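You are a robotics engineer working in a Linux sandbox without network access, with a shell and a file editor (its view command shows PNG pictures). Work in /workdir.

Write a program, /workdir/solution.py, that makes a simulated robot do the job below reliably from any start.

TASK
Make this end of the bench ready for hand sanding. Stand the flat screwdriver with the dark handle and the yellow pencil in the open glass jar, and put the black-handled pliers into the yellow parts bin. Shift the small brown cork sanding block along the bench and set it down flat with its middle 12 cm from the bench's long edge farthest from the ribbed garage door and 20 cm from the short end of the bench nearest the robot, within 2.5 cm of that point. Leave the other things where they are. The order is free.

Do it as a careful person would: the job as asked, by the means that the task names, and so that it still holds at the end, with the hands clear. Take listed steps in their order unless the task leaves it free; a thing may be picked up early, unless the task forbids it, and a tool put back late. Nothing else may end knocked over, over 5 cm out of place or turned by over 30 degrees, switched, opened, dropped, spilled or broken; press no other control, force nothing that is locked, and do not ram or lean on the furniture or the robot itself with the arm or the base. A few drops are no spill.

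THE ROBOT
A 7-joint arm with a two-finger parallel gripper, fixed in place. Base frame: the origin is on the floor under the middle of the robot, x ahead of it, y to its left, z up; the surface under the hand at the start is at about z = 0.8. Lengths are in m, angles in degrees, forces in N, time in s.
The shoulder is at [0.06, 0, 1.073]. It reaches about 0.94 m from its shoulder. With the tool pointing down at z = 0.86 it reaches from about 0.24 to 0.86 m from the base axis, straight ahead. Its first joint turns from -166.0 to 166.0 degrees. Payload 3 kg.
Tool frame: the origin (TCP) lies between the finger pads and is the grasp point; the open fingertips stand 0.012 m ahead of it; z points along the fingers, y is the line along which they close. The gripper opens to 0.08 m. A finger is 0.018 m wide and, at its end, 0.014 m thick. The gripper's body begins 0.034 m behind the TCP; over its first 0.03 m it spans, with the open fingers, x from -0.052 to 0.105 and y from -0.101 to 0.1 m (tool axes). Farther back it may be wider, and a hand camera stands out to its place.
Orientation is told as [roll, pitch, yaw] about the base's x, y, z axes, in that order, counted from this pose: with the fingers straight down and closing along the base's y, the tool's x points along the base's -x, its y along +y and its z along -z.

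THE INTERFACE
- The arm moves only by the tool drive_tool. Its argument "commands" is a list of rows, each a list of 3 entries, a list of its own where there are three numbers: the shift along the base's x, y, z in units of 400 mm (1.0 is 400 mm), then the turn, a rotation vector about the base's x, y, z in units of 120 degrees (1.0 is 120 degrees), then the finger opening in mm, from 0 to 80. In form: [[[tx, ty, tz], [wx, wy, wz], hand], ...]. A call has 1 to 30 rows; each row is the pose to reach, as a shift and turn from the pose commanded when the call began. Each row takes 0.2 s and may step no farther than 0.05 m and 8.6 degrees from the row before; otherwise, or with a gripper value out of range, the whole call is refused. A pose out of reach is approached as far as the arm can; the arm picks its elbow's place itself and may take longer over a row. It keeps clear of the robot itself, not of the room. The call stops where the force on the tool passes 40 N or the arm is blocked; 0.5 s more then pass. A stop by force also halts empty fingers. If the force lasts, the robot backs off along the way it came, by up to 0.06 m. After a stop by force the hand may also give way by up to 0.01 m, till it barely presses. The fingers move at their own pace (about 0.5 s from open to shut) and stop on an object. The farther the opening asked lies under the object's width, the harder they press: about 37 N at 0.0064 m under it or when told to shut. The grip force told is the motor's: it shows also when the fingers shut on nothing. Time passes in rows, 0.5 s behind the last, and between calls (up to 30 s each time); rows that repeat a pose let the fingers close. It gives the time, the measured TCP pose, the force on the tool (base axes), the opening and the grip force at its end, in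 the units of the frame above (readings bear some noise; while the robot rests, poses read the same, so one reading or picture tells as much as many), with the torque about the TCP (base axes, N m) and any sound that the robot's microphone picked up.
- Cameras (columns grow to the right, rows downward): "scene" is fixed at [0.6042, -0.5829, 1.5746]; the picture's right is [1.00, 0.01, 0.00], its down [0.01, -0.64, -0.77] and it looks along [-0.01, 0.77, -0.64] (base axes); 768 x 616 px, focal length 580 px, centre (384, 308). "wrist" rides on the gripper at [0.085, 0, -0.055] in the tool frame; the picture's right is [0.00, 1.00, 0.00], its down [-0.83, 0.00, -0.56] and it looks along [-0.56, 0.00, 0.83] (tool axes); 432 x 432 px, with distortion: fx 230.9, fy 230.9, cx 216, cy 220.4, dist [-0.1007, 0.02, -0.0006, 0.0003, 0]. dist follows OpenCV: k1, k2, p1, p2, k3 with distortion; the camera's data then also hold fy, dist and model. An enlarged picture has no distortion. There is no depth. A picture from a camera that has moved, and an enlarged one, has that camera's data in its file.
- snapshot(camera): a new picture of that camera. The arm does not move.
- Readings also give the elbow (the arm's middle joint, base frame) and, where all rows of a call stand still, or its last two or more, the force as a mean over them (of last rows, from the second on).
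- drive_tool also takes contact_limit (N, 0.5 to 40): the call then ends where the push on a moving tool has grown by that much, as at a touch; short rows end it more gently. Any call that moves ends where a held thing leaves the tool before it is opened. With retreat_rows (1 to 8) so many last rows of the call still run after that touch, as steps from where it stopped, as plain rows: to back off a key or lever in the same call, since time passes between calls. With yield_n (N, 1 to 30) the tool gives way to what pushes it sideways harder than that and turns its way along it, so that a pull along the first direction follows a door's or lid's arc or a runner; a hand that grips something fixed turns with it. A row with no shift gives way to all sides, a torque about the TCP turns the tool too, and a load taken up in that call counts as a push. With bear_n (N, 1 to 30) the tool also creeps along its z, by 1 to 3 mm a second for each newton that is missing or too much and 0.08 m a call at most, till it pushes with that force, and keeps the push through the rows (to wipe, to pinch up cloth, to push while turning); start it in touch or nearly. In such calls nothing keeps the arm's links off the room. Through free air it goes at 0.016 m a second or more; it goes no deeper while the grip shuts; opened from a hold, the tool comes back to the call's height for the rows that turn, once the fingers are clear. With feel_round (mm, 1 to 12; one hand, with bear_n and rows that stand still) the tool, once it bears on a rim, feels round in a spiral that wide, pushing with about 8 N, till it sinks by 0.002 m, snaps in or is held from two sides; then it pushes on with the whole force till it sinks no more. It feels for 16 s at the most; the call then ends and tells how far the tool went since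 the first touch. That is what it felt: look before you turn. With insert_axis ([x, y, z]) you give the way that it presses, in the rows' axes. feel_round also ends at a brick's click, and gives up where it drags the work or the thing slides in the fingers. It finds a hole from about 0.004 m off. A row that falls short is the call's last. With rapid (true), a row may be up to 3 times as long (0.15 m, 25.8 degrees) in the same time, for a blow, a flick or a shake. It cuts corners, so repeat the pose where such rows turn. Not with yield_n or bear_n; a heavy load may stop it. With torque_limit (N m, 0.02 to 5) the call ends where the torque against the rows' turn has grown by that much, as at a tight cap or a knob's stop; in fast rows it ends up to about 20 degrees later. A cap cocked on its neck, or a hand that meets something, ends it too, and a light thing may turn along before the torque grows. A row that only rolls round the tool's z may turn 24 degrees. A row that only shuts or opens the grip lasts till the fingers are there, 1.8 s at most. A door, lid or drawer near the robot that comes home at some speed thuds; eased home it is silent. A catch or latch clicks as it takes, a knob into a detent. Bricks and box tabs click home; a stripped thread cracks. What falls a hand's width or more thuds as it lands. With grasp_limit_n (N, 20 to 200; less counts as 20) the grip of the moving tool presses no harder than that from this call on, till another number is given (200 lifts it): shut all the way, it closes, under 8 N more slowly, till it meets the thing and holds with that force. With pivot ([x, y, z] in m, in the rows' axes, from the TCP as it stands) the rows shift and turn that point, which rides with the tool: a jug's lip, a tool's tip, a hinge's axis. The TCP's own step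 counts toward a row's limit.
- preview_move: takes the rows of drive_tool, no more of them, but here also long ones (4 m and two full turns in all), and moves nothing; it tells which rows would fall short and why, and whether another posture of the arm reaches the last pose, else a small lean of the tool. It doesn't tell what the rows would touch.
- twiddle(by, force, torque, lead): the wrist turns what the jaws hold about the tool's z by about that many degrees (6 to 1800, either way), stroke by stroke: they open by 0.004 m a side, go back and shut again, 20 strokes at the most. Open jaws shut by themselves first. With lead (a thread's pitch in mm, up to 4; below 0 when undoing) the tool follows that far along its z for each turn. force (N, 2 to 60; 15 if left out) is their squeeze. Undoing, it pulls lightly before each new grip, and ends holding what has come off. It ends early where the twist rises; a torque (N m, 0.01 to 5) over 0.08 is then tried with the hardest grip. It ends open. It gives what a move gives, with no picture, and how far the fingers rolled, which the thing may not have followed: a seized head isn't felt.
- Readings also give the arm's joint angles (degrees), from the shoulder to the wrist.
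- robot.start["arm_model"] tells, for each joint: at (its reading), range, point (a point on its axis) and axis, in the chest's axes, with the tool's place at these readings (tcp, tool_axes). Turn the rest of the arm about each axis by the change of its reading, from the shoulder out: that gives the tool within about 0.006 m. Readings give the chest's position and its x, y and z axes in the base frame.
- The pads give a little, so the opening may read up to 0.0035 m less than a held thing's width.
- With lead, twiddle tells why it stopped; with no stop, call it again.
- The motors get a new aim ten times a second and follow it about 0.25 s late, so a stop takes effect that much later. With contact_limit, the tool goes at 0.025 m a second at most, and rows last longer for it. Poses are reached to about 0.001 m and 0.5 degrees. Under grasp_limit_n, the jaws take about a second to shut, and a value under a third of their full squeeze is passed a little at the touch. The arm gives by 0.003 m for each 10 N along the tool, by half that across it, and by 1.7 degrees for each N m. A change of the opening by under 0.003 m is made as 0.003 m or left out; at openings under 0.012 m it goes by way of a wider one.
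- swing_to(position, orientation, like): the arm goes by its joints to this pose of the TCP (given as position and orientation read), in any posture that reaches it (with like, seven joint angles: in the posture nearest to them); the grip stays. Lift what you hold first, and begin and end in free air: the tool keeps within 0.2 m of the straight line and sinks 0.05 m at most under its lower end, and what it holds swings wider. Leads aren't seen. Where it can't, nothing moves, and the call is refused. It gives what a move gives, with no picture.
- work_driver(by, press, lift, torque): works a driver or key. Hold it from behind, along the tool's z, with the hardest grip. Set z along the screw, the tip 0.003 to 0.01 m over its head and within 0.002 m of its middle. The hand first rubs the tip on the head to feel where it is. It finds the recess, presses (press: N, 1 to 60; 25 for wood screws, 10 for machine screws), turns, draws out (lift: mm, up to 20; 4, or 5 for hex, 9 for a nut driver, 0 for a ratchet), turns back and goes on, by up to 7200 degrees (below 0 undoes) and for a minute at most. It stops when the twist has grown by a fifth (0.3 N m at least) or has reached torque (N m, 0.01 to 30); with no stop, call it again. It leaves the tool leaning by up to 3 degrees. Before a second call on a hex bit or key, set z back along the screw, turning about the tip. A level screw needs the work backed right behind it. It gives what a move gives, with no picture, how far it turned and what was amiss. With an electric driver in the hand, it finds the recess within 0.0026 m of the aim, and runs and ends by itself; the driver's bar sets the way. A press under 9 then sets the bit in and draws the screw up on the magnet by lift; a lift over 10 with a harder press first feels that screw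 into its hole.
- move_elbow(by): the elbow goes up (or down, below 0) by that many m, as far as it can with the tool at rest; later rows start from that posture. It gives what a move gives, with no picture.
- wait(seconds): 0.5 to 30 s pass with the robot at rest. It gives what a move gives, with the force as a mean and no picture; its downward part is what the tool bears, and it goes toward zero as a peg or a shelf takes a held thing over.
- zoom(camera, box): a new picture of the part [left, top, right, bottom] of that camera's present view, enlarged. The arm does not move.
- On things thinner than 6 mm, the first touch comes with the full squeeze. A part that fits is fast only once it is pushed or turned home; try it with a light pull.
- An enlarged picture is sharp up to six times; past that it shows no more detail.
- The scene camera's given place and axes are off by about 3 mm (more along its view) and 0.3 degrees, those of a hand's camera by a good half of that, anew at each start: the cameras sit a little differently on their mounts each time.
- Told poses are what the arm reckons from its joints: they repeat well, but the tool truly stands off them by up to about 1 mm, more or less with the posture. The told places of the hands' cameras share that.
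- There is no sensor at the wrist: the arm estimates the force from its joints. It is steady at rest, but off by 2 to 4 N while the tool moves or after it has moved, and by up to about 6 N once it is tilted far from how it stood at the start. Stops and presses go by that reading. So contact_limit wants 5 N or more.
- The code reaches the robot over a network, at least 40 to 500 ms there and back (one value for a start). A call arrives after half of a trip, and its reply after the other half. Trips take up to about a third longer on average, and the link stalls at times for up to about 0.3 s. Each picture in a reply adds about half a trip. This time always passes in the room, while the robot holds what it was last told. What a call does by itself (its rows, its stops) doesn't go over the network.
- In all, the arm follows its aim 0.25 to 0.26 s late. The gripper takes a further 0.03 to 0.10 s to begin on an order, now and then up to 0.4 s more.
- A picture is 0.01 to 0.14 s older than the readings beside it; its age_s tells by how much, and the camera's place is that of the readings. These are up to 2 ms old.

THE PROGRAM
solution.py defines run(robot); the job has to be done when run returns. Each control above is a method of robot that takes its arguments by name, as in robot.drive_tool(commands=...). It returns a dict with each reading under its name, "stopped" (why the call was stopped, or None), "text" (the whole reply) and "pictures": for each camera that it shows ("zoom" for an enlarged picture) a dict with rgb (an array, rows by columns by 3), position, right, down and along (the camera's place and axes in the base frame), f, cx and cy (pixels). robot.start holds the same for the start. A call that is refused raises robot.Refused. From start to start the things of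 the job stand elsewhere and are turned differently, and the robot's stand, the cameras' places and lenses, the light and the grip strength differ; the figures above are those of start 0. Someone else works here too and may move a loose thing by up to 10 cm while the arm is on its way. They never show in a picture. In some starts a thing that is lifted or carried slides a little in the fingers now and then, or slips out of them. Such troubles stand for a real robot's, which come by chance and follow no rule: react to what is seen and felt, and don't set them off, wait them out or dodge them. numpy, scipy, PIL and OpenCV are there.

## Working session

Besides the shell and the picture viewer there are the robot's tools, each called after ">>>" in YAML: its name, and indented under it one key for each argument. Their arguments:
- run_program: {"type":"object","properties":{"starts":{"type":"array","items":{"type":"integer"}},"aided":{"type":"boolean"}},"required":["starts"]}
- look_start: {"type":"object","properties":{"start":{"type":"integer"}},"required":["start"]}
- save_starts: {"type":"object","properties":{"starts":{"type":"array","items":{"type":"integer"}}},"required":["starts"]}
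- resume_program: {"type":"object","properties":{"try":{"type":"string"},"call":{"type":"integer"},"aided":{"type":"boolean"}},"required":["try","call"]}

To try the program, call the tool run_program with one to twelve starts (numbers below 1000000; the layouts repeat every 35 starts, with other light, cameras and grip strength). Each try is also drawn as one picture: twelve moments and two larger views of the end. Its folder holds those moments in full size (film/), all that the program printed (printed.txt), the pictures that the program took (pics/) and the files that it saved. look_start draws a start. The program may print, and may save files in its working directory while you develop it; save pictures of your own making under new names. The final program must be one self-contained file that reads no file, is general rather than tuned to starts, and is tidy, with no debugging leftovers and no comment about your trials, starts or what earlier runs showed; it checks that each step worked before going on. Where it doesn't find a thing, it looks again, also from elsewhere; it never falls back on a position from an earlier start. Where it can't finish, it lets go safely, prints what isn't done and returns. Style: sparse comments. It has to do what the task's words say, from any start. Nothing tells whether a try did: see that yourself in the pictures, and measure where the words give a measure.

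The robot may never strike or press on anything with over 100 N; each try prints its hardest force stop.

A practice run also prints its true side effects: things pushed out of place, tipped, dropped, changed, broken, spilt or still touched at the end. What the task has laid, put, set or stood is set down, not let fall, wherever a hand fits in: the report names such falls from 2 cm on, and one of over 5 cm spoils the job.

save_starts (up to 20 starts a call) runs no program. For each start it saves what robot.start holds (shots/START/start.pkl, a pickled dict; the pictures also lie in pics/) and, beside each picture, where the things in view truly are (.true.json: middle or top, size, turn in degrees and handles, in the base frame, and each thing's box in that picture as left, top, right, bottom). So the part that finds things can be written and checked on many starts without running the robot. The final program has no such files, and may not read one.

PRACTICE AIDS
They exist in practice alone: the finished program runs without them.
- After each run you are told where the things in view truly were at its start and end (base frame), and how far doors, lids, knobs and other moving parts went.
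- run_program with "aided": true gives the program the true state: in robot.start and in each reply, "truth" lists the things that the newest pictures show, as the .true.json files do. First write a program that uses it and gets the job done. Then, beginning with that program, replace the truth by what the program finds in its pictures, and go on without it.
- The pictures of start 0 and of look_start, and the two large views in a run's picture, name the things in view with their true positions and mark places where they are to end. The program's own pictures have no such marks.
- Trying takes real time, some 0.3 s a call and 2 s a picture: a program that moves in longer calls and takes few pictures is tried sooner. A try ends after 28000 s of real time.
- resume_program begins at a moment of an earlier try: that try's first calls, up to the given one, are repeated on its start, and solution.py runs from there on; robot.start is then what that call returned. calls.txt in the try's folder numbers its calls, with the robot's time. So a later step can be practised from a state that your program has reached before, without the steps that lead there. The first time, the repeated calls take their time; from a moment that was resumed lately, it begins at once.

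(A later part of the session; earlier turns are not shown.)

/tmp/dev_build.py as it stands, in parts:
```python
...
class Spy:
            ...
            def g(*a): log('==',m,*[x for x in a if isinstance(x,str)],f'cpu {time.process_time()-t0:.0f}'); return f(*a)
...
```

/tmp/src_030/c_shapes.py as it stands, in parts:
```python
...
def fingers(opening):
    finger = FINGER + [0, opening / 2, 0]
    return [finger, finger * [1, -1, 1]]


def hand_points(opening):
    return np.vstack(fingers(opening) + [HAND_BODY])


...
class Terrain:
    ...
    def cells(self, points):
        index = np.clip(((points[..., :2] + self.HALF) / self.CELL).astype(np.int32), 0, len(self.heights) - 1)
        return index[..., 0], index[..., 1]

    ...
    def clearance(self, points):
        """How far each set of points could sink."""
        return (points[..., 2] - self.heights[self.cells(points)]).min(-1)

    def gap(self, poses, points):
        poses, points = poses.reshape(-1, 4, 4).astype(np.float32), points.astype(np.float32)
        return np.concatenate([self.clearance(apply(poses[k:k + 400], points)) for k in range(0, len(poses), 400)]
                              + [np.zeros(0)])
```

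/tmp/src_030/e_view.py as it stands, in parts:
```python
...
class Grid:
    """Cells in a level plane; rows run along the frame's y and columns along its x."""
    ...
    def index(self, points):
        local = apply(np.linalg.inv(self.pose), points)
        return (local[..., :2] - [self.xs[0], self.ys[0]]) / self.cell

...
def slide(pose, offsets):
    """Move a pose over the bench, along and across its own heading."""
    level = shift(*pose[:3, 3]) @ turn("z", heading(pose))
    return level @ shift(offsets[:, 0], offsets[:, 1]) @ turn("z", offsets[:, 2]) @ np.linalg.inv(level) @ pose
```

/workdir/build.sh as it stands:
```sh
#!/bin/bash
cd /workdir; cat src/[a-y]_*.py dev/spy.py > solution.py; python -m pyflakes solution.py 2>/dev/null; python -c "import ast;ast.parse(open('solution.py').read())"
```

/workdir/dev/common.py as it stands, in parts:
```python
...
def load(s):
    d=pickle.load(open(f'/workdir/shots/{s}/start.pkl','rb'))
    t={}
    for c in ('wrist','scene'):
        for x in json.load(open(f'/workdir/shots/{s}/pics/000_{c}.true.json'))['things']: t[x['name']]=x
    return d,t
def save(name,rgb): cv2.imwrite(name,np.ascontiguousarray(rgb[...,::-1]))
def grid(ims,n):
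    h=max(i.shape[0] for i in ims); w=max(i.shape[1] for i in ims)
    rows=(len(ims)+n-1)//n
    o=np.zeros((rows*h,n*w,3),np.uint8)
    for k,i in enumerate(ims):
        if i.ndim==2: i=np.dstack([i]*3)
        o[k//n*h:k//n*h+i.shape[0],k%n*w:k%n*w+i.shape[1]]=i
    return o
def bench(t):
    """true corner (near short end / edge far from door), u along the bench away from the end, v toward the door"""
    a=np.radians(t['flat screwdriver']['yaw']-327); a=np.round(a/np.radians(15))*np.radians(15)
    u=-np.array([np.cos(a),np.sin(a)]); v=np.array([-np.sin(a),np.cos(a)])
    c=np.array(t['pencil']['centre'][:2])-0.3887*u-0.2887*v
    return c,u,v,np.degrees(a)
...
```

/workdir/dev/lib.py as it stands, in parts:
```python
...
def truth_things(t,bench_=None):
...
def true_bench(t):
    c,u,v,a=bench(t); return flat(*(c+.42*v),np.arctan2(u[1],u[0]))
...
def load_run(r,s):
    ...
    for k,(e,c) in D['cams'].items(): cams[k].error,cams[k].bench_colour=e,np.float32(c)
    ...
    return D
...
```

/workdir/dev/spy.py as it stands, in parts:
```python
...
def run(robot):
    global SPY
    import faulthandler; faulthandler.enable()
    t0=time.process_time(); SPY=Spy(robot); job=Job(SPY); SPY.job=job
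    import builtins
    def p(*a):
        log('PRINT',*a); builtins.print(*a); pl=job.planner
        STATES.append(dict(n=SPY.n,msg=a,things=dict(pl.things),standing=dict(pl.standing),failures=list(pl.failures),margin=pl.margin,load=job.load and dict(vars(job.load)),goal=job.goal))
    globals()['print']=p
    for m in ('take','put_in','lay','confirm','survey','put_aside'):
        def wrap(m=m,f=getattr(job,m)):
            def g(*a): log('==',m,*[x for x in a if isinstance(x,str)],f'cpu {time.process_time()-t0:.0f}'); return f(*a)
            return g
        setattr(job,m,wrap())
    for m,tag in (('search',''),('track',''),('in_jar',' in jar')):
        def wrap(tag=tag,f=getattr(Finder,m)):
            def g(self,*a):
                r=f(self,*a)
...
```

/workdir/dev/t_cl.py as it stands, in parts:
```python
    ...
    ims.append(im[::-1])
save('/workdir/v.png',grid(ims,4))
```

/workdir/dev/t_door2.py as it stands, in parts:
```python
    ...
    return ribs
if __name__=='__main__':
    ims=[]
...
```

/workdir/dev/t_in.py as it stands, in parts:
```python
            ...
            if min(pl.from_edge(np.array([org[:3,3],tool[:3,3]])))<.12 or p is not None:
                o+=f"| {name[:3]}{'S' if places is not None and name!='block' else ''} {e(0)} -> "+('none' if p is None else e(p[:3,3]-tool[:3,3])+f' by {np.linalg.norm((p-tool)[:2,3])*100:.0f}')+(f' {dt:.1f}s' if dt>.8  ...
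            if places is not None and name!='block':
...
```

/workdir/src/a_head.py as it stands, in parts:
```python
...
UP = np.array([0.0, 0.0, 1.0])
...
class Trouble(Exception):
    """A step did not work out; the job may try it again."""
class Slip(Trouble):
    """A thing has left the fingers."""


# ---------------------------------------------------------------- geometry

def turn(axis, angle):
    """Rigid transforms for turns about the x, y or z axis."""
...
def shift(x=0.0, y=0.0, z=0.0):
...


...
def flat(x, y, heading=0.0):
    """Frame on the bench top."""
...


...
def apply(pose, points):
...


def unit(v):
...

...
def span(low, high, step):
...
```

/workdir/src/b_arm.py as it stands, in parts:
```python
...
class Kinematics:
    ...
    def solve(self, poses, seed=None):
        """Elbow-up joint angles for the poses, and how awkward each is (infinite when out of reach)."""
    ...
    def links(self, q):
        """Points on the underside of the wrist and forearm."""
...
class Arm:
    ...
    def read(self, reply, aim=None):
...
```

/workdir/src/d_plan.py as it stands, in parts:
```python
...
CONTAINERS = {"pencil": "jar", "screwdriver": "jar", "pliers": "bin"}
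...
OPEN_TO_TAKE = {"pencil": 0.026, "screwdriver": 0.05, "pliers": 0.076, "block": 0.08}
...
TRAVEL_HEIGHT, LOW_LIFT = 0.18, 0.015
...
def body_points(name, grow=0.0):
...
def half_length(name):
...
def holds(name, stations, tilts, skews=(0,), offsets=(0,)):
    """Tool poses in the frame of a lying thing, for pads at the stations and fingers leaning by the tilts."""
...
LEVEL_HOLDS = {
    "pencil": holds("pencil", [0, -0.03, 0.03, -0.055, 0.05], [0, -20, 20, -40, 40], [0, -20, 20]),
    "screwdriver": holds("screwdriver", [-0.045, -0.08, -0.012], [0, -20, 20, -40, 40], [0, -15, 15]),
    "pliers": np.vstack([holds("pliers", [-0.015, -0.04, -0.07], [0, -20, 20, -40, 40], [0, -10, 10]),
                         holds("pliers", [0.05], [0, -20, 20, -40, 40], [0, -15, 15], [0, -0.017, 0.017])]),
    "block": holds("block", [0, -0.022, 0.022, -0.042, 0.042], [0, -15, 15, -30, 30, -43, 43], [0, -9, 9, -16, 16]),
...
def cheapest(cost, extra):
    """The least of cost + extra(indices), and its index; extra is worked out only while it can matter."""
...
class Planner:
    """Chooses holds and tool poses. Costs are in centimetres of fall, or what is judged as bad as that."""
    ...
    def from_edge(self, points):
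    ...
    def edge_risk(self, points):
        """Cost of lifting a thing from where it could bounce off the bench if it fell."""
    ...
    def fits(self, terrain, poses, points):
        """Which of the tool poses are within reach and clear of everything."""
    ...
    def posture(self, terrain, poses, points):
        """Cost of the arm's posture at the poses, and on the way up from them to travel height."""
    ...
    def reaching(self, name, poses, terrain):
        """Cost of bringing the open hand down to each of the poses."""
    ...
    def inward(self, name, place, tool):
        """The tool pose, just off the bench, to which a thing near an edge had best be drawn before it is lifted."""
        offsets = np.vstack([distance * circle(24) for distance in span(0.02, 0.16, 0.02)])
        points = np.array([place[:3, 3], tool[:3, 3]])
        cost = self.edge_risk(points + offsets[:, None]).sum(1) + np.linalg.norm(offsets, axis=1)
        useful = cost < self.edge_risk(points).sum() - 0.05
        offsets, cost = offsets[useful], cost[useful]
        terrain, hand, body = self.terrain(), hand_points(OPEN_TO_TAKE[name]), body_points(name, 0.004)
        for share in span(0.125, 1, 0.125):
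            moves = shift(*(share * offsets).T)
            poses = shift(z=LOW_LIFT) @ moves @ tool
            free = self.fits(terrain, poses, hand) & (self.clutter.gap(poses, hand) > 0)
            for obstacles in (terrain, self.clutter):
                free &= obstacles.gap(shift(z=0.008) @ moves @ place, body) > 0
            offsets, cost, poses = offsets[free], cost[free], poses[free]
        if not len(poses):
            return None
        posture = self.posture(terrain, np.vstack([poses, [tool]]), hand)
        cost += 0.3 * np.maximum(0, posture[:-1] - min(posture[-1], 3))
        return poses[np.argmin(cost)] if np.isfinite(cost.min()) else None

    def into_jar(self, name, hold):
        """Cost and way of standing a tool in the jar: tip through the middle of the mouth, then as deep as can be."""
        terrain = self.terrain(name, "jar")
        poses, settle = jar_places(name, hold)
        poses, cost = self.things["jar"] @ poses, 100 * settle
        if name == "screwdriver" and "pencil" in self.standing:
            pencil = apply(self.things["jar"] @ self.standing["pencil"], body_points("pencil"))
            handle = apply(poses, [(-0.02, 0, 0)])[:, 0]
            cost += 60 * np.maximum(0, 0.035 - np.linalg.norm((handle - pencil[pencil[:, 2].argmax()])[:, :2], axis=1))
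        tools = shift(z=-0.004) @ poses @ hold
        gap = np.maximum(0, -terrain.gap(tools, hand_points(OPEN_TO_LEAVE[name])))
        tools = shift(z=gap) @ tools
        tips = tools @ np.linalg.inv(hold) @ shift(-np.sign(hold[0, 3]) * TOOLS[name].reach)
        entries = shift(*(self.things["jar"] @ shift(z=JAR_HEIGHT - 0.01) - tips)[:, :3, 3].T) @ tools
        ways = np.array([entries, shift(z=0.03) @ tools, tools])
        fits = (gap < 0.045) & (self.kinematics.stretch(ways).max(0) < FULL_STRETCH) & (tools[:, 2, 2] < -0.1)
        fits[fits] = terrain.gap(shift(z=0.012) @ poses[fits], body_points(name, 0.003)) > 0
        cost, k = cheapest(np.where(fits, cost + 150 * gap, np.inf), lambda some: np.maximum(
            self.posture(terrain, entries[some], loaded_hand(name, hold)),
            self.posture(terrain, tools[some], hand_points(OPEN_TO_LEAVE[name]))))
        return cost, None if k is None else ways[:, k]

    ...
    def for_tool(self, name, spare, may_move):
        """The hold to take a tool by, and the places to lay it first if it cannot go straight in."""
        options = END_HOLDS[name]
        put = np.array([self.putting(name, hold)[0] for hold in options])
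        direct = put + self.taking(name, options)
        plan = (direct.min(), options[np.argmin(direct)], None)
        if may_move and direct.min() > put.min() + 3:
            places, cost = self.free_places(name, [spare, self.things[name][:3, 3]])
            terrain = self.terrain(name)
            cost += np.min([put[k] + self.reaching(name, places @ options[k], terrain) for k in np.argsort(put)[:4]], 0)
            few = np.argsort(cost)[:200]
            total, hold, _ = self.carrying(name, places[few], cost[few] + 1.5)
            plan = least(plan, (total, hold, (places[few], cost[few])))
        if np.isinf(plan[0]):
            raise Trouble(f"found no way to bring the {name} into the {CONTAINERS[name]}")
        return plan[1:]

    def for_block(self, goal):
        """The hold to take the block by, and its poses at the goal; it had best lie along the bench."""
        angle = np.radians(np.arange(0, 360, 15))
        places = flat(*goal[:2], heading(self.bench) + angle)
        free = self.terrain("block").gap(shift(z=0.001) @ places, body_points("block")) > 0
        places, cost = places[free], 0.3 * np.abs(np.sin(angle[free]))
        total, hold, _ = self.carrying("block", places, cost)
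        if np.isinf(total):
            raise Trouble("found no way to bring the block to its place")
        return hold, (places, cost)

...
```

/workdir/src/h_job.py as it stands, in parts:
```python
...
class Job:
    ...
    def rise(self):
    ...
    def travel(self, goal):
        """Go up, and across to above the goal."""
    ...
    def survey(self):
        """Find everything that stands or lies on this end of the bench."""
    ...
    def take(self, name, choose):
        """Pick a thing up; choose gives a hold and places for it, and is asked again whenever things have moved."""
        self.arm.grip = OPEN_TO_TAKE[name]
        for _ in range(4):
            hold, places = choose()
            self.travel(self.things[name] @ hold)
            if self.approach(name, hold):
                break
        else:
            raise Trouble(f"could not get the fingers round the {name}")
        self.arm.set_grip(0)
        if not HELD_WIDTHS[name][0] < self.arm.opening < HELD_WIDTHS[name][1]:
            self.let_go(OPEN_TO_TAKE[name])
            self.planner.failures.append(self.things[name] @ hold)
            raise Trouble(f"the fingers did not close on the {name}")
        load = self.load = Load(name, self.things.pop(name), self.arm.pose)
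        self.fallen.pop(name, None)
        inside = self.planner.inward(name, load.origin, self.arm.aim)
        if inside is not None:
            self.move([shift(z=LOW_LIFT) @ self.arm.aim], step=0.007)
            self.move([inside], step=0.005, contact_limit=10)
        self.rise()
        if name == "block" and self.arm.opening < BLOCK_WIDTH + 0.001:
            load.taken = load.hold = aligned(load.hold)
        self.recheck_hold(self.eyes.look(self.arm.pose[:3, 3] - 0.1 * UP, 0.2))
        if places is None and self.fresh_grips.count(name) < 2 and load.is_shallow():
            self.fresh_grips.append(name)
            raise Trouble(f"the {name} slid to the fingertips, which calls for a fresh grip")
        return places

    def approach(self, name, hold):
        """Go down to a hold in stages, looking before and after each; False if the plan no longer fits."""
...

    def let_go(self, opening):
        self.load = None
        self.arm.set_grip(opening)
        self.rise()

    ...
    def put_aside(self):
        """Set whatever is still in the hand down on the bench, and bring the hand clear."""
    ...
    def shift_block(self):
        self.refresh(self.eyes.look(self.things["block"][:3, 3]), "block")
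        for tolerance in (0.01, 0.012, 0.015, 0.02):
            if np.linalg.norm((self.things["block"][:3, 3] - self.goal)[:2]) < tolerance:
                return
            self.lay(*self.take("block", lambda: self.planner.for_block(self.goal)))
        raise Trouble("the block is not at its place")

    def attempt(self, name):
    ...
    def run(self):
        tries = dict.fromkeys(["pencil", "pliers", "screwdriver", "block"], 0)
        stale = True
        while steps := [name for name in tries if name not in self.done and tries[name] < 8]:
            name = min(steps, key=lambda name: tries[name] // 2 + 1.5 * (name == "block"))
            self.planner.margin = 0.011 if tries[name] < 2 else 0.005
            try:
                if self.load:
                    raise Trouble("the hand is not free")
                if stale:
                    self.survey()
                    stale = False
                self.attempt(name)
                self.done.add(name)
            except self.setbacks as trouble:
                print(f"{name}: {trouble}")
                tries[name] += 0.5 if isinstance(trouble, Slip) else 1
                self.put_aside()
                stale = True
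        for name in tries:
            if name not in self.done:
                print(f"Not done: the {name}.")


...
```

```bash
cd /workdir; cp -r src /tmp/src_036; python - <<'EOF'
import re
def sub(f,a,b,n=1):
    s=open(f).read(); assert s.count(a)==n,(f,a,s.count(a)); open(f,'w').write(s.replace(a,b))
sub('src/a_head.py','''    """A thing has left the fingers."""
''','''    """A thing has left the fingers."""


class Stuck(Trouble):
    """The fingers cannot get hold of a thing where it lies."""
''')
P='src/d_plan.py'
sub(P,'''        terrain, hand, body = self.terrain(), hand_points(OPEN_TO_TAKE[name]), body_points(name, 0.004)
        for share in span(0.125, 1, 0.125):
            moves = shift(*(share * offsets).T)
            poses = shift(z=LOW_LIFT) @ moves @ tool
            free = self.fits(terrain, poses, hand) & (self.clutter.gap(poses, hand) > 0)
            for obstacles in (terrain, self.clutter):
                free &= obstacles.gap(shift(z=0.008) @ moves @ place, body) > 0
            offsets, cost, poses = offsets[free], cost[free], poses[free]
''','''        terrain, hand, body = self.terrain(), hand_points(OPEN_TO_TAKE[name]), body_points(name, 0.004)
        for share in span(0.125, 1, 0.125):
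            moves = shift(*(share * offsets).T)
            poses, places = shift(z=LOW_LIFT) @ moves @ tool, shift(z=0.008) @ moves @ place
            cost += 0.02 * (self.clutter.gap(places, body) < 0)
            free = self.fits(terrain, poses, hand) & (terrain.gap(places, body) > 0)
            offsets, cost, poses = offsets[free], cost[free], poses[free]
''')
sub(P,'''            raise Trouble(f"found no way to bring the {name} into the {CONTAINERS[name]}")''','''            raise Stuck(f"found no way to bring the {name} into the {CONTAINERS[name]}")''')
sub(P,'''            raise Trouble("found no way to bring the block to its place")''','''            raise Stuck("found no way to bring the block to its place")''')
sub(P,'''    def into_jar(self, name, hold):''','''    def nudging(self, name):
        """Where to put the shut fingers beside a thing, and the push that brings it out into the open."""
        place, hand, terrain = self.things[name], hand_points(0), self.terrain(name)
        options = holds(name, half_length(name) * span(-0.7, 0.7, 0.2), [0, -20, 20, -35, 35], [90, 60, 120],
                        span(-0.05, 0.05, 0.005))
        options = options[self.fits(self.terrain(close=name), place @ options, hand)]
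        station, offset = (options[:, :2, 3] - LEVEL_HOLDS[name][0, :2, 3]).T
        best = (np.inf, None, None)
        for distance in (-0.04, 0.04, -0.07, 0.07, -0.1, 0.1):
            push = distance * unit(place[:3, 1] * [1, 1, 0])
            moves = shift(*np.outer(push, span(0.25, 1, 0.25)))
            after = moves[-1] @ place
            if terrain.gap(shift(z=0.004) @ moves[1:] @ place, body_points(name)).min() < 0:
                continue
            cost = (min(self.reaching(name, after @ LEVEL_HOLDS[name][:30], terrain).min(), 8) + 10 * abs(distance)
                    + 2 * self.edge_risk(after[None, :3, 3]) + 30 * np.abs(station) + 40 * np.abs(offset))
            free = offset * np.sign(distance) < 0.003
            for move in moves:
                free[free] = self.fits(terrain, move @ place @ options[free], hand)
            total, k = cheapest(np.where(free, cost, np.inf), lambda some: np.maximum(
                self.posture(terrain, place @ options[some], hand), self.posture(terrain, after @ options[some], hand)))
            if total < best[0]:
                best = (total, options[k], push)
        if np.isinf(best[0]):
            raise Trouble(f"found no way to push the {name} into the open")
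        return best[1:]

    def into_jar(self, name, hold):''')
J='src/h_job.py'
sub(J,'''            raise Trouble(f"could not get the fingers round the {name}")''','''            raise Stuck(f"could not get the fingers round the {name}")''')
sub(J,'''            raise Trouble(f"the fingers did not close on the {name}")''','''            raise Stuck(f"the fingers did not close on the {name}")''')
sub(J,'''    def let_go(self, opening):''','''    def nudge(self, name):
        """Push a thing that the fingers cannot get hold of out into the open."""
        hold, push = self.planner.nudging(name)
        self.arm.grip = 0
        self.travel(self.things[name] @ hold)
        if self.approach(name, hold):
            start = shift(z=0.0015) @ self.arm.aim
            self.move([start, shift(*push) @ start], step=0.004, contact_limit=8)
            self.move([shift(*-0.005 * unit(push)) @ self.arm.aim])
        self.rise()

    def let_go(self, opening):''')
sub(J,'''            if np.linalg.norm((self.things["block"][:3, 3] - self.goal)[:2]) < tolerance:
''','''            off = np.linalg.norm((self.things["block"][:3, 3] - self.goal)[:2])
            if off < tolerance and "block" not in self.fallen:
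''')
sub(J,'''        stale = True
        while steps''','''        stuck, stale = dict.fromkeys(tries, 0), True
        while steps''')
sub(J,'''                    stale = False
                self.attempt(name)''','''                    stale = False
                if stuck[name] >= 2 and name in self.things:
                    stuck[name] = 0
                    self.nudge(name)
                    self.survey()
                self.attempt(name)''')
sub(J,'''                self.put_aside()
                stale = True
        for name''','''                stuck[name] = stuck[name] + 1 if isinstance(trouble, Stuck) else 0
                self.put_aside()
                stale = True
        for name''')
EOF
cat > dev/t_nudge.py <<'EOF'
from lib import *
import time,sys
rng=np.random.default_rng(int(sys.argv[2]))
tot={}
for s in eval(sys.argv[1]):
    d,t=load(s); K=Kinematics(d); pl=Planner(K); pl.things.update(truth_things(t,bench(t))); pl.bench=true_bench(t); o=f'{s:2d} '
    goal=apply(pl.bench,[(.2,.3,0)])[0]
    for name in ('pencil','pliers','screwdriver','block'):
        if name not in pl.things: continue
        org=pl.things[name]; n=0; o+=f'| {name[:3]} '
        while n<4:
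            p=shift(*rng.normal(0,.06,2))@slide(org,np.array([[0,0,rng.normal(0,.8)]]))[0]
            B=apply(p,body_points(name)); pl.margin=0.0
            if pl.terrain(name).clearance(B+.003*UP)<0 or pl.from_edge(p[None,:3,3])[0]<.02: continue
            if 'jar' in pl.things and np.linalg.norm((p-pl.things['jar'])[:2,3])<.05: continue
            if 'bin' in pl.things and (np.abs(apply(np.linalg.inv(pl.things['bin']),p[None,:3,3])[0,:2])<[.12,.08]).all(): continue
            n+=1; pl.margin=.011; pl.things[name]=p
            plan=lambda: pl.for_block(goal) if name=='block' else pl.for_tool(name,goal,True)
            r='.'
            try: plan()
            except Stuck:
                pl.margin=.005
                try: plan(); r='m'
                except Stuck: r=''
                t0=time.time()
                try:
                    h,push=pl.nudging(name); dt=time.time()-t0; pl.things[name]=shift(*(.85*push))@p
                    r+=f'N({h[0,3]*1000:.0f},{h[1,3]*1000:.0f},{np.linalg.norm(push)*100:.0f},{dt:.0f}s)'
                    try: plan(); r+='+'
                    except Stuck: r+='-'
                except Trouble: r+='X'
            o+=r; k=re.sub(r'\(.*\)','',r) if (re:=__import__('re')) else 0; tot[name,k]=tot.get((name,k),0)+1
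        if name!='block': pl.things.pop(name)
    print(o,flush=True)
print(sorted(tot.items()))
EOF
cd dev; (timeout 560 python t_nudge.py "range(0,12,2)" 1 > o0.txt 2>&1 & timeout 560 python t_nudge.py "range(1,12,2)" 2 > o1.txt 2>&1; wait); cat o0.txt o1.txt
```

```text
 0 | pen ....| pli ...mN(-26,0,7,1s)+| scr ....| blo ....
 2 | pen ....| pli ....| scr ....| blo ....
 4 | pen ....| pli ....| scr ....| blo ....
 6 | pen ....| pli ....| scr ....| blo ....
 8 | pen ....| pli ....| scr ....| blo ....
10 | pen ....| pli ....| scr ....| blo ....
[(('block', '.'), 24), (('pencil', '.'), 24), (('pliers', '.'), 23), (('pliers', 'mN+'), 1), (('screwdriver', '.'), 24)]
 1 | pen .XN(36,-18,7,1s)+X| pli ....| scr ....| blo ....
 3 | pen ....| pli ....| scr ....| blo ....
 5 | pen ....| pli ....| scr ....| blo ....
 7 | pen ....| pli ....| scr ....| blo ....
 9 | pen ....| pli ....| scr ....| blo ....
11 | pen .X..| pli ....| scr ....| blo ....
[(('block', '.'), 24), (('pencil', '.'), 20), (('pencil', 'N+'), 1), (('pencil', 'X'), 3), (('pliers', '.'), 24), (('screwdriver', '.'), 24)]
```

```bash
cd /workdir/dev; cat > t_n2.py <<'EOF'
from lib import *
import time,sys
for a in sys.argv[1:]:
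    r,s=a.split(':'); D=load_run(r,s); seen=set()
    for st in D['states']:
        if 'no way' not in st['msg'][0]: continue
        name=st['msg'][0].split(':')[0]
        if name in seen: continue
        seen.add(name)
        pl=Planner(D['K']); pl.bench=D['bench']; pl.things.update(st['things']); pl.standing=st['standing']; pl.margin=.005
        try: pl.for_tool(name,st['goal'],True); print('ok at .005')
        except Stuck: pass
        try:
            h,push=pl.nudging(name); print(a,st['n'],name,h[:3,3].round(3),'axis',h[:3,2].round(2),push.round(3))
            pl.things[name]=shift(*(.85*push))@pl.things[name]; pl.margin=.011; print(pl.for_tool(name,st['goal'],True)[1] is None)
        except Trouble as e: print(a,e)
EOF
python t_n2.py 036:150 036:159 036:155
sed -e "s/except Trouble: r+='X'/except Trouble: r+='X'; print(s,name,(np.linalg.inv(pl.bench)@p)[:2,3].round(2),p[:2,3].round(2),np.linalg.norm(p[:2,3]).round(2),{k:round(np.linalg.norm((v-p)[:2,3]),2) for k,v in pl.things.items()},pl.taking(name,LEVEL_HOLDS[name]).min())/" t_nudge.py > /tmp/tn.py; cp /tmp/tn.py t_n3.py; python t_n3.py "range(1,12,2)" 2 | grep -v "^ *[0-9]* |"
```

```text
036:150 141 pliers [-0.026  0.     0.006] axis [ 0.  0. -1.] [-0.038 -0.012 -0.   ]
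False
036:159 found no way to push the pliers into the open
036:155 found no way to push the screwdriver into the open
1 pencil [0.42 0.07] [0.36 0.65] 0.74 {'pencil': np.float64(0.0), 'screwdriver': np.float64(0.2), 'pliers': np.float64(0.44), 'block': np.float64(0.19), 'jar': np.float64(0.07), 'bin': np.float64(0.2), 'sander': np.float64(0.31)} inf
1 pencil [0.38 0.18] [0.4  0.54] 0.67 {'pencil': np.float64(0.0), 'screwdriver': np.float64(0.08), 'pliers': np.float64(0.34), 'block': np.float64(0.15), 'jar': np.float64(0.15), 'bin': np.float64(0.31), 'sander': np.float64(0.29)} inf
11 pencil [0.42 0.07] [0.6  0.17] 0.63 {'pencil': np.float64(0.0), 'screwdriver': np.float64(0.2), 'pliers': np.float64(0.43), 'block': np.float64(0.32), 'jar': np.float64(0.15), 'bin': np.float64(0.17), 'sander': np.float64(0.31)} inf
[(('block', '.'), 24), (('pencil', '.'), 20), (('pencil', 'N+'), 1), (('pencil', 'X'), 3), (('pliers', '.'), 24), (('screwdriver', '.'), 24)]
```

```bash
cd /workdir/dev; cat > t_n4.py <<'EOF'
from lib import *
import sys
def topmap(pl,name,extra=None):
    p=pl.things[name]; g=Grid(flat(*p[:2,3]),(-.25,.25),(-.25,.25),.00125); T=pl.terrain(close=name)
    h=(T.heights[T.cells(g.points)]-.8); im=cv2.applyColorMap((np.clip(h/.18,0,1)**.5*255).astype(np.uint8),cv2.COLORMAP_VIRIDIS)[...,::-1].copy()
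    im[pl.from_edge(g.points)<0]=40
    b=g.index(np.array([p[:3,3],p[:3,3]-.1*unit(p[:3,3]*[1,1,0])])); cv2.arrowedLine(im,tuple(b[0].astype(int)),tuple(b[1].astype(int)),(255,0,0),1)
    return im[::-1]
if __name__=='__main__':
  ims=[]
  for a in sys.argv[1:]:
    r,s=a.split(':'); D=load_run(r,s); seen=set()
    for st in D['states']:
        if 'no way' not in st['msg'][0]: continue
        name=st['msg'][0].split(':')[0]
        if name in seen: continue
        seen.add(name)
        pl=Planner(D['K']); pl.bench=D['bench']; pl.things.update(st['things']); pl.standing=st['standing']; pl.margin=.005
        ims.append(topmap(pl,name)); p=pl.things[name]; print(a,np.linalg.norm(p[:2,3]),[pl.terrain(name).gap(shift(z=.004)@shift(*(d*p[:3,1]))@p,body_points(name)).round(3)[0] for d in (-.1,-.07,-.04,-.02,.02,.04,.07,.1)])
  save('/workdir/v.png',grid(ims,3))
EOF
python t_n4.py 036:150 036:159 036:155
```

```text
036:150 0.7443652606937009 [np.float64(0.005), np.float64(0.005), np.float64(0.005), np.float64(0.005), np.float64(-0.018), np.float64(-0.048), np.float64(-0.175), np.float64(-0.175)]
036:159 0.4859467205984829 [np.float64(0.005), np.float64(0.005), np.float64(0.005), np.float64(0.005), np.float64(0.005), np.float64(-0.049), np.float64(-0.176), np.float64(-0.176)]
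036:155 0.8243056301031247 [np.float64(0.003), np.float64(0.003), np.float64(0.003), np.float64(0.003), np.float64(-0.158), np.float64(-0.156), np.float64(-0.156), np.float64(-0.158)]
```

View /workdir/v.png

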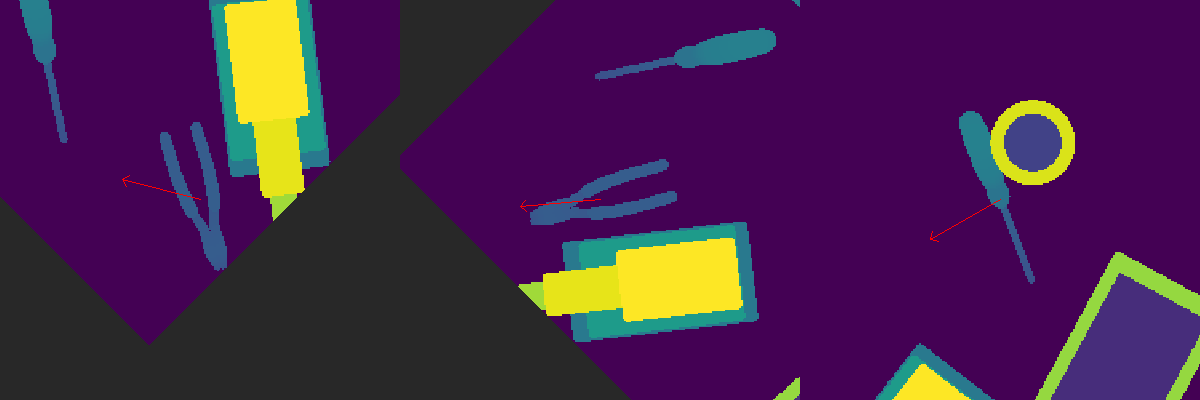

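```bash
cd /workdir/dev; cat > t_n5.py <<'EOF'
from lib import *
import sys
for a in sys.argv[1:]:
    r,s=a.split(':'); D=load_run(r,s); st=[x for x in D['states'] if 'no way' in x['msg'][0]][0]; name=st['msg'][0].split(':')[0]
    pl=Planner(D['K']); pl.bench=D['bench']; pl.things.update(st['things']); pl.standing=st['standing']; pl.margin=.005
    place, hand, terrain = pl.things[name], hand_points(0), pl.terrain(name)
    for tilt in (0,-20,20,-35,35,-48,48):
        o = holds(name, half_length(name) * span(-0.7, 0.7, 0.2), [tilt], [90, 60, 120], span(-0.05, 0.05, 0.005))
        o=o[o[:,1,3]>-.003]; n0=len(o)
        o=o[pl.fits(pl.terrain(close=name), place @ o, hand)]
        if len(o):
            c=pl.posture(terrain,place@o,hand); q,c0=pl.kinematics.solve(place@o)
            print(a,tilt,n0,len(o),np.isfinite(c0).sum(),np.isfinite(c).sum(),c.min().round(1),terrain.clearance(pl.kinematics.links(q)).max().round(3))
        else: print(a,tilt,0)
EOF
python t_n5.py 036:159 036:155
```

```text
036:159 0 528 3 3 0 inf 0.01
036:159 -20 0
036:159 20 528 4 0 0 inf 0.067
036:159 -35 0
036:159 35 0
036:159 -48 0
036:159 48 0
036:155 0 0
036:155 -20 0
036:155 20 528 3 3 0 inf -0.01
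036:155 -35 0
036:155 35 528 4 2 0 inf -0.076
036:155 -48 0
036:155 48 528 1 1 0 inf -0.132
```

```bash
cd /workdir/dev; cat > t_n5.py <<'EOF'
from lib import *
import sys
for a in sys.argv[1:]:
    r,s=a.split(':'); D=load_run(r,s); st=[x for x in D['states'] if 'no way' in x['msg'][0]][0]; name=st['msg'][0].split(':')[0]
    pl=Planner(D['K']); pl.bench=D['bench']; pl.things.update(st['things']); pl.standing=st['standing']; pl.margin=.005
    place, hand, terrain = pl.things[name], hand_points(0), pl.terrain(name)
    print(np.degrees([pl.kinematics.low,pl.kinematics.high]).round())
    for tilt in (0,-10,10,20,30,40,50):
        o = holds(name, half_length(name) * span(-0.85, 0.85, 0.2), [tilt], [90, 70,110,50, 130,30,150], span(-0.05, 0.05, 0.003))
        o=o[o[:,1,3]>-.012]; n0=len(o)
        o=o[pl.fits(pl.terrain(close=name), shift(z=.003)@place @ o, hand)]
        if len(o):
            c=pl.posture(terrain,place@o,hand); q,c0=pl.kinematics.solve(place@o); k=np.argmin(c)
            print(a,tilt,n0,len(o),np.isfinite(c0).sum(),np.isfinite(c).sum(),c.min().round(1),terrain.clearance(pl.kinematics.links(q)).max().round(3),np.degrees(q[k]).round(),o[k,:3,3].round(3),o[k,:3,1].round(2))
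        else: print(a,tilt,0)
EOF
python t_n5.py 036:159 036:155
```

```text
[[-164.  -99. -164.   44. -164.  -33. -209.]
 [ 164.   99.  164.  174.  164.  179.  119.]]
036:159 0 3080 8 8 0 inf 0.01 [  7.  20.   0. 137.   0.  23.  82.] [-0.074 -0.003  0.006] [-1.  0.  0.]
036:159 -10 3080 1 1 0 inf 0.004 [  3.  20.   2. 135.  20.  28.  62.] [-0.074  0.001  0.007] [-1.  0.  0.]
036:159 10 2940 10 10 10 0.6 0.026 [ 10.  20.  -3. 137. -23.  23. 103.] [-0.074 -0.001  0.007] [-1.  0.  0.]
036:159 20 2940 17 1 1 0.1 0.067 [ 13.  20.  -4. 135. -42.  29. -58.] [-0.074 -0.004  0.008] [ 1. -0. -0.]
036:159 30 2940 21 3 3 0.2 0.152 [ 16.  21.  -4. 133. -54.  37. -46.] [-0.074 -0.005  0.008] [ 1. -0. -0.]
036:159 40 2940 16 16 16 0.2 0.149 [ 14.  11.  -2. 151. -56.  48. -23.] [0.073 0.021 0.008] [ 0.94 -0.34 -0.  ]
036:159 50 2940 8 8 8 0.2 0.141 [ 19.  16.  -2. 147. -57.  57. -19.] [0.073 0.024 0.008] [ 0.94 -0.34 -0.  ]
[[-164.  -99. -164.   44. -164.  -33. -209.]
 [ 164.   99.  164.  174.  164.  179.  119.]]
036:155 0 3080 7 7 7 0.2 0.035 [25. 64.  0. 55.  0. 61. 64.] [0.091 0.024 0.008] [-0.5   0.87 -0.03]
036:155 -10 0
036:155 10 2940 9 9 9 0.0 0.066 [ 27.  58.   1.  70.   3.  43. -15.] [0.051 0.023 0.006] [-0.94 -0.34 -0.05]
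036:155 20 2940 14 14 0 inf -0.007 [ 28.  54.   2.  81.   7.  26. -18.] [0.031 0.019 0.004] [-0.94 -0.34 -0.05]
036:155 30 2940 39 31 0 inf -0.04 [ 25.  52.   6.  89.  12.  10. -25.] [0.031 0.016 0.005] [-0.94 -0.34 -0.05]
036:155 40 2940 28 10 0 inf -0.091 [  16.   55.   16.   93.    4.   -5. -204.] [0.031 0.016 0.005] [0.94 0.34 0.05]
036:155 50 2940 22 22 0 inf -0.1 [  13.   59.   15.   91.  -22.  -18. -181.] [0.031 0.021 0.005] [0.94 0.34 0.05]
```

```bash
cd /workdir; python - <<'EOF'
def sub(f,a,b,n=1):
    s=open(f).read(); assert s.count(a)==n,(f,a,s.count(a)); open(f,'w').write(s.replace(a,b))
sub('src/d_plan.py','''        options = holds(name, half_length(name) * span(-0.7, 0.7, 0.2), [0, -20, 20, -35, 35], [90, 60, 120],
                        span(-0.05, 0.05, 0.005))
''','''        options = shift(z=0.003) @ holds(name, half_length(name) * span(-0.8, 0.8, 0.2), span(-40, 40, 10),
                                         span(50, 130, 20), span(-0.048, 0.048, 0.003))
''')
sub('src/d_plan.py','''free = offset * np.sign(distance) < 0.003''','''free = offset * np.sign(distance) < 0.005''')
sub('src/h_job.py','''            start = shift(z=0.0015) @ self.arm.aim
            self.move([start, shift(*push) @ start], step=0.004, contact_limit=8)
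''','''            self.move([shift(*push) @ self.arm.aim], step=0.004, contact_limit=8)
''')
sub('dev/spy.py',"'survey','put_aside'):","'survey','put_aside','nudge'):")
EOF
cd dev; time python t_n2.py 036:150 036:159 036:155; python t_nudge.py "(1,11)" 2; cd ..; ./build.sh; grep -n "DROP\|LANDED" runs/036_start150/log.txt runs/036_start159/log.txt runs/036_start155/log.txt | head -0; python dev/lg.py 036 150 118 128 | cut -c1-150;  python dev/lg.py 036 159 203 210 | cut -c1-150; python dev/lg.py 036 155 244 250 | cut -c1-150
```

```text
036:150 141 pliers [-0.035  0.     0.008] axis [ 0.  0. -1.] [-0.038 -0.012 -0.   ]
False
036:159 220 pliers [-0.035  0.     0.008] axis [ 0.  0. -1.] [-0.011  0.039 -0.   ]
False
036:155 261 screwdriver [0.043 0.02  0.008] axis [-0.01  0.16 -0.99] [-0.037 -0.014 -0.   ]
False
 1 | pen .XN(15,-16,7,1s)+X| pli ....| scr ....| blo ....
11 | pen ....| pli ....| scr ....| blo ....
[(('block', '.'), 8), (('pencil', '.'), 5), (('pencil', 'N+'), 1), (('pencil', 'X'), 2), (('pliers', '.'), 8), (('screwdriver', '.'), 8)]
119 229.8 [0.571, -0.192, 0.813] F 1.1 op 0.054 
120 231.1 [0.57, -0.191, 0.828] F -1.8 op 0.054 pliers t1 inhand [-67. -8. 6.] 
121 235.0 [0.626, -0.135, 0.828] F -0.6 op 0.054 pliers t1 inhand [-66. -7. 5.] 
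122 236.2 [0.626, -0.135, 0.847] F -1.7 op 0.054 pliers t1 inhand [-66. -8. 6.] 
123 238.1 [0.626, -0.135, 0.962] F -2.1 op 0.054 pliers t2 inhand [-67. -7. 9.] 
== DROP pliers [ 0.63 -0.13 0.96]
124 239.4 [0.627, -0.135, 0.962] F -0.1 op 0.0621 pliers t1 inhand [-90. 53. 155.] 
125 241.1 [0.627, -0.135, 0.962] F 0.0 op 0.0 pliers t1 inhand [-90. 53. 155.] 
== LANDED z0.808t1
PRINT pliers: the pliers slipped out of the fingers
== put_aside cpu 46
127 242.4 [0.626, -0.135, 0.978] F 0.4 op 0.0 
128 243.2 [0.626, -0.135, 0.992] F 0.4 op 0.0 
== survey cpu 46
205 396.3 [0.514, 0.108, 1.097] F -2.9 op 0.0543 pliers t8 inhand [49. 7. 46.] 
== DROP pliers [0.51 0.11 1.1 ]
206 397.9 [0.514, 0.108, 1.097] F -1.8 op 0.0622 pliers t179 inhand [-73. -54. 286.] 
207 399.6 [0.514, 0.108, 1.097] F -1.8 op 0.0 pliers t179 inhand [-73. -54. 286.] 
== LANDED z0.808t179
PRINT pliers: the pliers slipped out of the fingers
== put_aside cpu 102
== survey cpu 102
209 405.2 [0.708, 0.349, 1.145] F 0.4 op 0.0 
246 497.2 [0.617, 0.428, 1.068] F -1.2 op 0.031 screwdriver t97 inhand [65. -0. 41.] 
== DROP screwdriver [0.62 0.43 1.07]
247 498.6 [0.617, 0.428, 1.068] F -0.6 op 0.039 screwdriver t165 inhand [ 37. -51. 267.] 
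248 500.3 [0.617, 0.428, 1.068] F -0.7 op 0.0 screwdriver t165 inhand [ 37. -51. 267.] 
== LANDED z0.814t165
PRINT screwdriver: the screwdriver slipped out of the fingers
== put_aside cpu 130
== survey cpu 130
250 503.1 [0.45, 0.491, 1.205] F 0.8 op 0.0 
real	0m27.463s
user	0m26.745s
sys	0m0.704s
```

>>> resume_program:
  try: "036_start150"
  call: 128
  aided: true

```text
start 150: the program ran to its end; ended at 759 s after 255 calls; force stops 0; side effects: bench pliers was dropped, not set down; pliers was let fall 11 cm into its place; picture: runs/037_start150/film.png
truly, at the start (base frame, m): flat screwdriver middle [0.527, -0.012, 0.813], turned -78.0 degrees; brush jar middle [0.581, 0.33, 0.879], turned 15.0 degrees; pencil middle [0.587, 0.105, 0.804], turned -32.0 degrees; pliers middle [0.593, -0.254, 0.808], turned -65.0 degrees; parts bin middle [0.907, 0.221, 0.862], turned -148.0 degrees; sanding block middle [0.402, -0.052, 0.815], turned -45.0 degrees; long mitred rail middle [0.387, 0.339, 0.819], turned 43.0 degrees
truly, at the end (base frame, m): flat screwdriver middle [0.582, 0.328, 0.904], turned -30.0 degrees; brush jar middle [0.581, 0.329, 0.879], turned 15.0 degrees; pencil middle [0.573, 0.329, 0.872], turned -116.0 degrees; pliers middle [0.71, -0.189, 0.808], turned -66.0 degrees; parts bin middle [0.907, 0.221, 0.862], turned -148.0 degrees; sanding block middle [0.6, -0.148, 0.815], turned -45.0 degrees; claw hammer middle [0.754, 0.594, 0.813], turned -45.0 degrees; sheet sander switch middle [0.809, -0.058, 0.969], slid to 0.0 (shut 0.0, open 0.01); front paper clamp middle [0.772, 0.05, 0.819], turned to -0.0 degrees (shut 0.0, open 70.0); sheet sander middle [0.81, -0.067, 0.883], turned 97.0 degrees
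truly, parts that move: front paper clamp turns from 0 (shut) to 70 (open) degrees: -0 at the start, -0 to -0 on the way, -0 at the end; sheet sander switch slides from 0 (shut) to 10 (open) mm: 0 at the start, 0 to 0 on the way, 0 at the end; rear paper clamp turns from 0 (shut) to 70 (open) degrees: -0 at the start, -0 to -0 on the way, -0 at the end
pliers: found no way to bring the pliers into the bin
pliers: found no way to bring the pliers into the bin
screwdriver: the screwdriver slipped out of the fingers
pliers: the fingers did not close on the pliers
pliers: the fingers did not close on the pliers
pliers: found no way to push the pliers into the open
pliers: found no way to bring the pliers into the bin
pliers: found no way to bring the pliers into the bin
pliers: found no way to push the pliers into the open
Not done: the pliers.
```

>>> resume_program:
  try: "036_start159"
  call: 208
  aided: true

```text
start 159: the program ran to its end; ended at 1132 s after 381 calls; force stops 0; side effects: bench pliers was dropped, not set down; pliers was let fall 25 cm into its place; picture: runs/038_start159/film.png
truly, at the start (base frame, m): flat screwdriver middle [0.589, 0.216, 0.813], turned -168.0 degrees; brush jar middle [0.904, 0.033, 0.879], turned 123.0 degrees; pencil middle [0.706, 0.156, 0.804], turned -122.0 degrees; pliers middle [0.385, 0.126, 0.808], turned -132.0 degrees; parts bin middle [0.805, -0.228, 0.862], turned 132.0 degrees; sanding block middle [0.771, 0.322, 0.815], turned -135.0 degrees; bench top top [1.386, 0.651, 0.8], turned -135.0 degrees; sheet sander switch middle [0.543, -0.066, 0.969], slid to 0.0 (shut 0.0, open 0.01); sheet sander middle [0.534, -0.067, 0.883], turned 7.0 degrees; rear paper clamp middle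 [0.472, -0.051, 0.819], turned to -0.0 degrees (shut 0.0, open 70.0)
truly, at the end (base frame, m): flat screwdriver middle [0.903, 0.033, 0.903], turned -153.0 degrees; brush jar middle [0.904, 0.033, 0.879], turned 123.0 degrees; pencil middle [0.923, 0.032, 0.876], turned -75.0 degrees; pliers middle [0.499, 0.034, 0.808], turned -156.0 degrees; parts bin middle [0.805, -0.228, 0.862], turned 132.0 degrees; sanding block middle [0.453, 0.144, 0.815], turned -135.0 degrees; sheet sander switch middle [0.543, -0.066, 0.969], slid to 0.0 (shut 0.0, open 0.01); sheet sander middle [0.534, -0.067, 0.883], turned 7.0 degrees; front paper clamp middle [0.651, -0.029, 0.819], turned to -0.0 degrees (shut 0.0, open 70.0)
truly, parts that move: sheet sander switch slides from 0 (shut) to 10 (open) mm: 0 at the start, 0 to 0 on the way, 0 at the end; rear paper clamp turns from 0 (shut) to 70 (open) degrees: -0 at the start, -0 to -0 on the way, 0 at the end; front paper clamp turns from 0 (shut) to 70 (open) degrees: -0 at the start, -0 to -0 on the way, -0 at the end
pliers: found no way to bring the pliers into the bin
pliers: found no way to bring the pliers into the bin
pliers: the fingers did not close on the pliers
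pliers: lost sight of the pliers
block: the block slipped out of the fingers
pliers: lost sight of the pliers
pliers: lost sight of the pliers
pliers: lost sight of the pliers
pliers: lost sight of the pliers
Not done: the pliers.
```

>>> resume_program:
  try: "036_start155"
  call: 249
  aided: true

```text
start 155: the program ran to its end; ended at 844 s after 190 calls; force stops 0; side effects: none; picture: runs/039_start155/film.png
truly, at the start (base frame, m): flat screwdriver middle [0.414, 0.319, 0.813], turned -123.0 degrees; brush jar middle [0.755, 0.48, 0.879], turned -118.0 degrees; pencil middle [0.539, 0.359, 0.804], turned -77.0 degrees; pliers middle [0.373, 0.038, 0.808], turned 120.0 degrees; parts bin middle [0.872, 0.199, 0.862], turned -29.0 degrees; sanding block middle [0.327, 0.518, 0.815], turned -90.0 degrees; bench top top [0.67, 1.19, 0.8], turned -90.0 degrees
truly, at the end (base frame, m): flat screwdriver middle [0.755, 0.481, 0.903], turned 89.0 degrees; brush jar middle [0.756, 0.48, 0.879], turned -118.0 degrees; pencil middle [0.765, 0.481, 0.872], turned -82.0 degrees; pliers middle [0.869, 0.213, 0.812], turned -133.0 degrees; parts bin middle [0.871, 0.198, 0.862], turned -29.0 degrees; sanding block middle [0.369, 0.174, 0.815], turned -90.0 degrees; sheet sander switch middle [0.581, 0.087, 0.969], slid to 0.0 (shut 0.0, open 0.01); rear paper clamp middle [0.52, 0.047, 0.819], turned to -0.0 degrees (shut 0.0, open 70.0); sheet sander middle [0.575, 0.08, 0.883], turned 52.0 degrees; front paper clamp middle [0.631, 0.19, 0.819], turned to -0.0 degrees (shut 0.0, open 70.0)
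truly, parts that move: sheet sander switch slides from 0 (shut) to 10 (open) mm: 0 at the start, 0 to 0 on the way, 0 at the end; front paper clamp turns from 0 (shut) to 70 (open) degrees: -0 at the start, -0 to -0 on the way, -0 at the end; rear paper clamp turns from 0 (shut) to 70 (open) degrees: -0 at the start, -0 to -0 on the way, -0 at the end
screwdriver: found no way to bring the screwdriver into the jar
screwdriver: found no way to bring the screwdriver into the jar
```

```bash
cd /workdir/dev; for r in 037_start150 038_start159; do echo $r; awk '/== nudge/{f=1} f' ../runs/$r/log.txt | grep -n "pliers\|==" | grep -v "see pliers.*err \[ *-\?[0-4]\. *-\?[0-4]\.\]" | cut -c1-175 | head -42; done
```

```text
037_start150
1:== nudge pliers cpu 70
3:   see pliers [ 0.719 -0.192  0.808] -73 err [6. 2.] [0.61]
5:   see pliers [ 0.721 -0.192  0.808] -73 err [8. 2.] [0.64]
9:   see pliers [ 0.722 -0.19   0.808] -72 err [9. 4.] [0.31]
10:   MOVED pliers [0.713, -0.194, 0.808] [0.684, -0.203, 0.808] -74.0 -59.0 tilt 1
15:== survey cpu 72
24:   see pliers [ 0.69  -0.2    0.808] -58 err [6. 3.] [0.34]
25:== take pliers cpu 82
28:   see pliers [ 0.69  -0.2    0.808] -59 err [6. 3.] [0.35]
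30:   see pliers [ 0.69  -0.2    0.808] -58 err [6. 3.] [0.3]
34:   see pliers [ 0.69  -0.2    0.808] -58 err [6. 3.] [0.35]
35:   MOVED pliers [0.684, -0.203, 0.808] [0.703, -0.193, 0.808] -59.0 -57.0 tilt 1
40:PRINT pliers: the fingers did not close on the pliers
41:== put_aside cpu 88
42:== survey cpu 88
52:   see pliers [ 0.722 -0.184  0.808] -74 err [19.  9.] [0.32]
53:== take pliers cpu 97
56:   see pliers [ 0.709 -0.189  0.808] -56 err [6. 4.] [0.35]
58:   see pliers [ 0.709 -0.189  0.808] -56 err [6. 4.] [0.35]
62:   see pliers [ 0.709 -0.189  0.808] -57 err [6. 4.] [0.29]
63:   MOVED pliers [0.703, -0.193, 0.808] [0.71, -0.189, 0.808] -57.0 -66.0 tilt 1
68:PRINT pliers: the fingers did not close on the pliers
69:== put_aside cpu 103
70:== survey cpu 103
80:   see pliers [ 0.716 -0.186  0.808] -65 err [6. 3.] [0.36]
82:== take block cpu 113
97:== lay cpu 114
99:   see pliers [ 0.716 -0.186  0.808] -65 err [6. 3.] [0.28]
109:== nudge pliers cpu 115
110:PRINT pliers: found no way to push the pliers into the open
111:== put_aside cpu 115
112:== survey cpu 115
122:   see pliers [ 0.724 -0.184  0.808] -72 err [14.  5.] [0.29]
123:== take pliers cpu 125
124:PRINT pliers: found no way to bring the pliers into the bin
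125:== put_aside cpu 128
126:== survey cpu 128
135:   see pliers [ 0.722 -0.183  0.808] -73 err [12.  6.] [0.32]
137:== take pliers cpu 138
138:PRINT pliers: found no way to bring the pliers into the bin
139:== put_aside cpu 140
140:== survey cpu 140
038_start159
1:== nudge pliers cpu 55
3:   see pliers [0.486 0.04  0.808] -164 err [-2.  8.] [0.63]
5:   see pliers [0.486 0.039 0.808] -164 err [-2.  7.] [0.48]
9:   see pliers [0.488 0.04  0.808] -164 err [0. 8.] [0.29]
10:   MOVED pliers [0.488, 0.032, 0.808] [0.489, 0.041, 0.808] -165.0 -172.0 tilt 179
15:== survey cpu 58
25:   see pliers [0.48  0.068 0.808] -146 err [-9. 27.] [0.36]
26:== take pliers cpu 68
28:   see pliers [0.481 0.069 0.808] -146 err [-8. 28.] [0.34]
30:   see pliers [0.48  0.069 0.808] -146 err [-9. 28.] [0.17]
34:   see pliers [0.478 0.068 0.808] -146 err [-11.  27.] [0.19]
35:   MOVED pliers [0.489, 0.041, 0.808] [0.5, 0.034, 0.808] -172.0 -157.0 tilt 179
40:PRINT pliers: the fingers did not close on the pliers
41:== put_aside cpu 76
42:== survey cpu 76
51:   see pliers [0.492 0.05  0.808] -145 err [-8. 16.] [0.37]
52:== take pliers cpu 85
54:   see pliers [0.494 0.051 0.808] -144 err [-6. 17.] [0.27]
62:   see pliers [0.493 0.051 0.808] -145 err [-7. 17.] [0.32]
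64:   see pliers [0.494 0.041 0.808] -156 err [-6.  7.] [0.27]
67:   see pliers [0.488 0.041 0.808] -153 err [-12.   7.] [0.14]
68:PRINT pliers: lost sight of the pliers
69:== put_aside cpu 98
72:== survey cpu 98
81:   see pliers [0.495 0.041 0.808] -156 err [-5.  7.] [0.34]
83:== take block cpu 107
96:== put_aside cpu 108
99:== survey cpu 108
109:   see pliers [0.494 0.052 0.808] -145 err [-6. 18.] [0.35]
111:== take block cpu 117
123:== lay cpu 118
125:   see pliers [0.493 0.051 0.808] -144 err [-7. 17.] [0.3]
135:== take pliers cpu 119
137:   see pliers [0.494 0.052 0.808] -145 err [-6. 18.] [0.32]
139:   see pliers [0.492 0.051 0.808] -145 err [-8. 17.] [0.31]
142:   see pliers [0.491 0.05  0.808] -145 err [-9. 16.] [0.15]
147:   see pliers [0.49  0.049 0.808] -146 err [-10.  15.] [0.3]
155:   see pliers [0.493 0.051 0.808] -146 err [-6. 17.] [0.3]
157:   see pliers [0.495 0.041 0.808] -156 err [-4.  7.] [0.28]
160:   see pliers [0.49  0.049 0.808] -145 err [-9. 15.] [0.09]
161:PRINT pliers: lost sight of the pliers
162:== put_aside cpu 139
```

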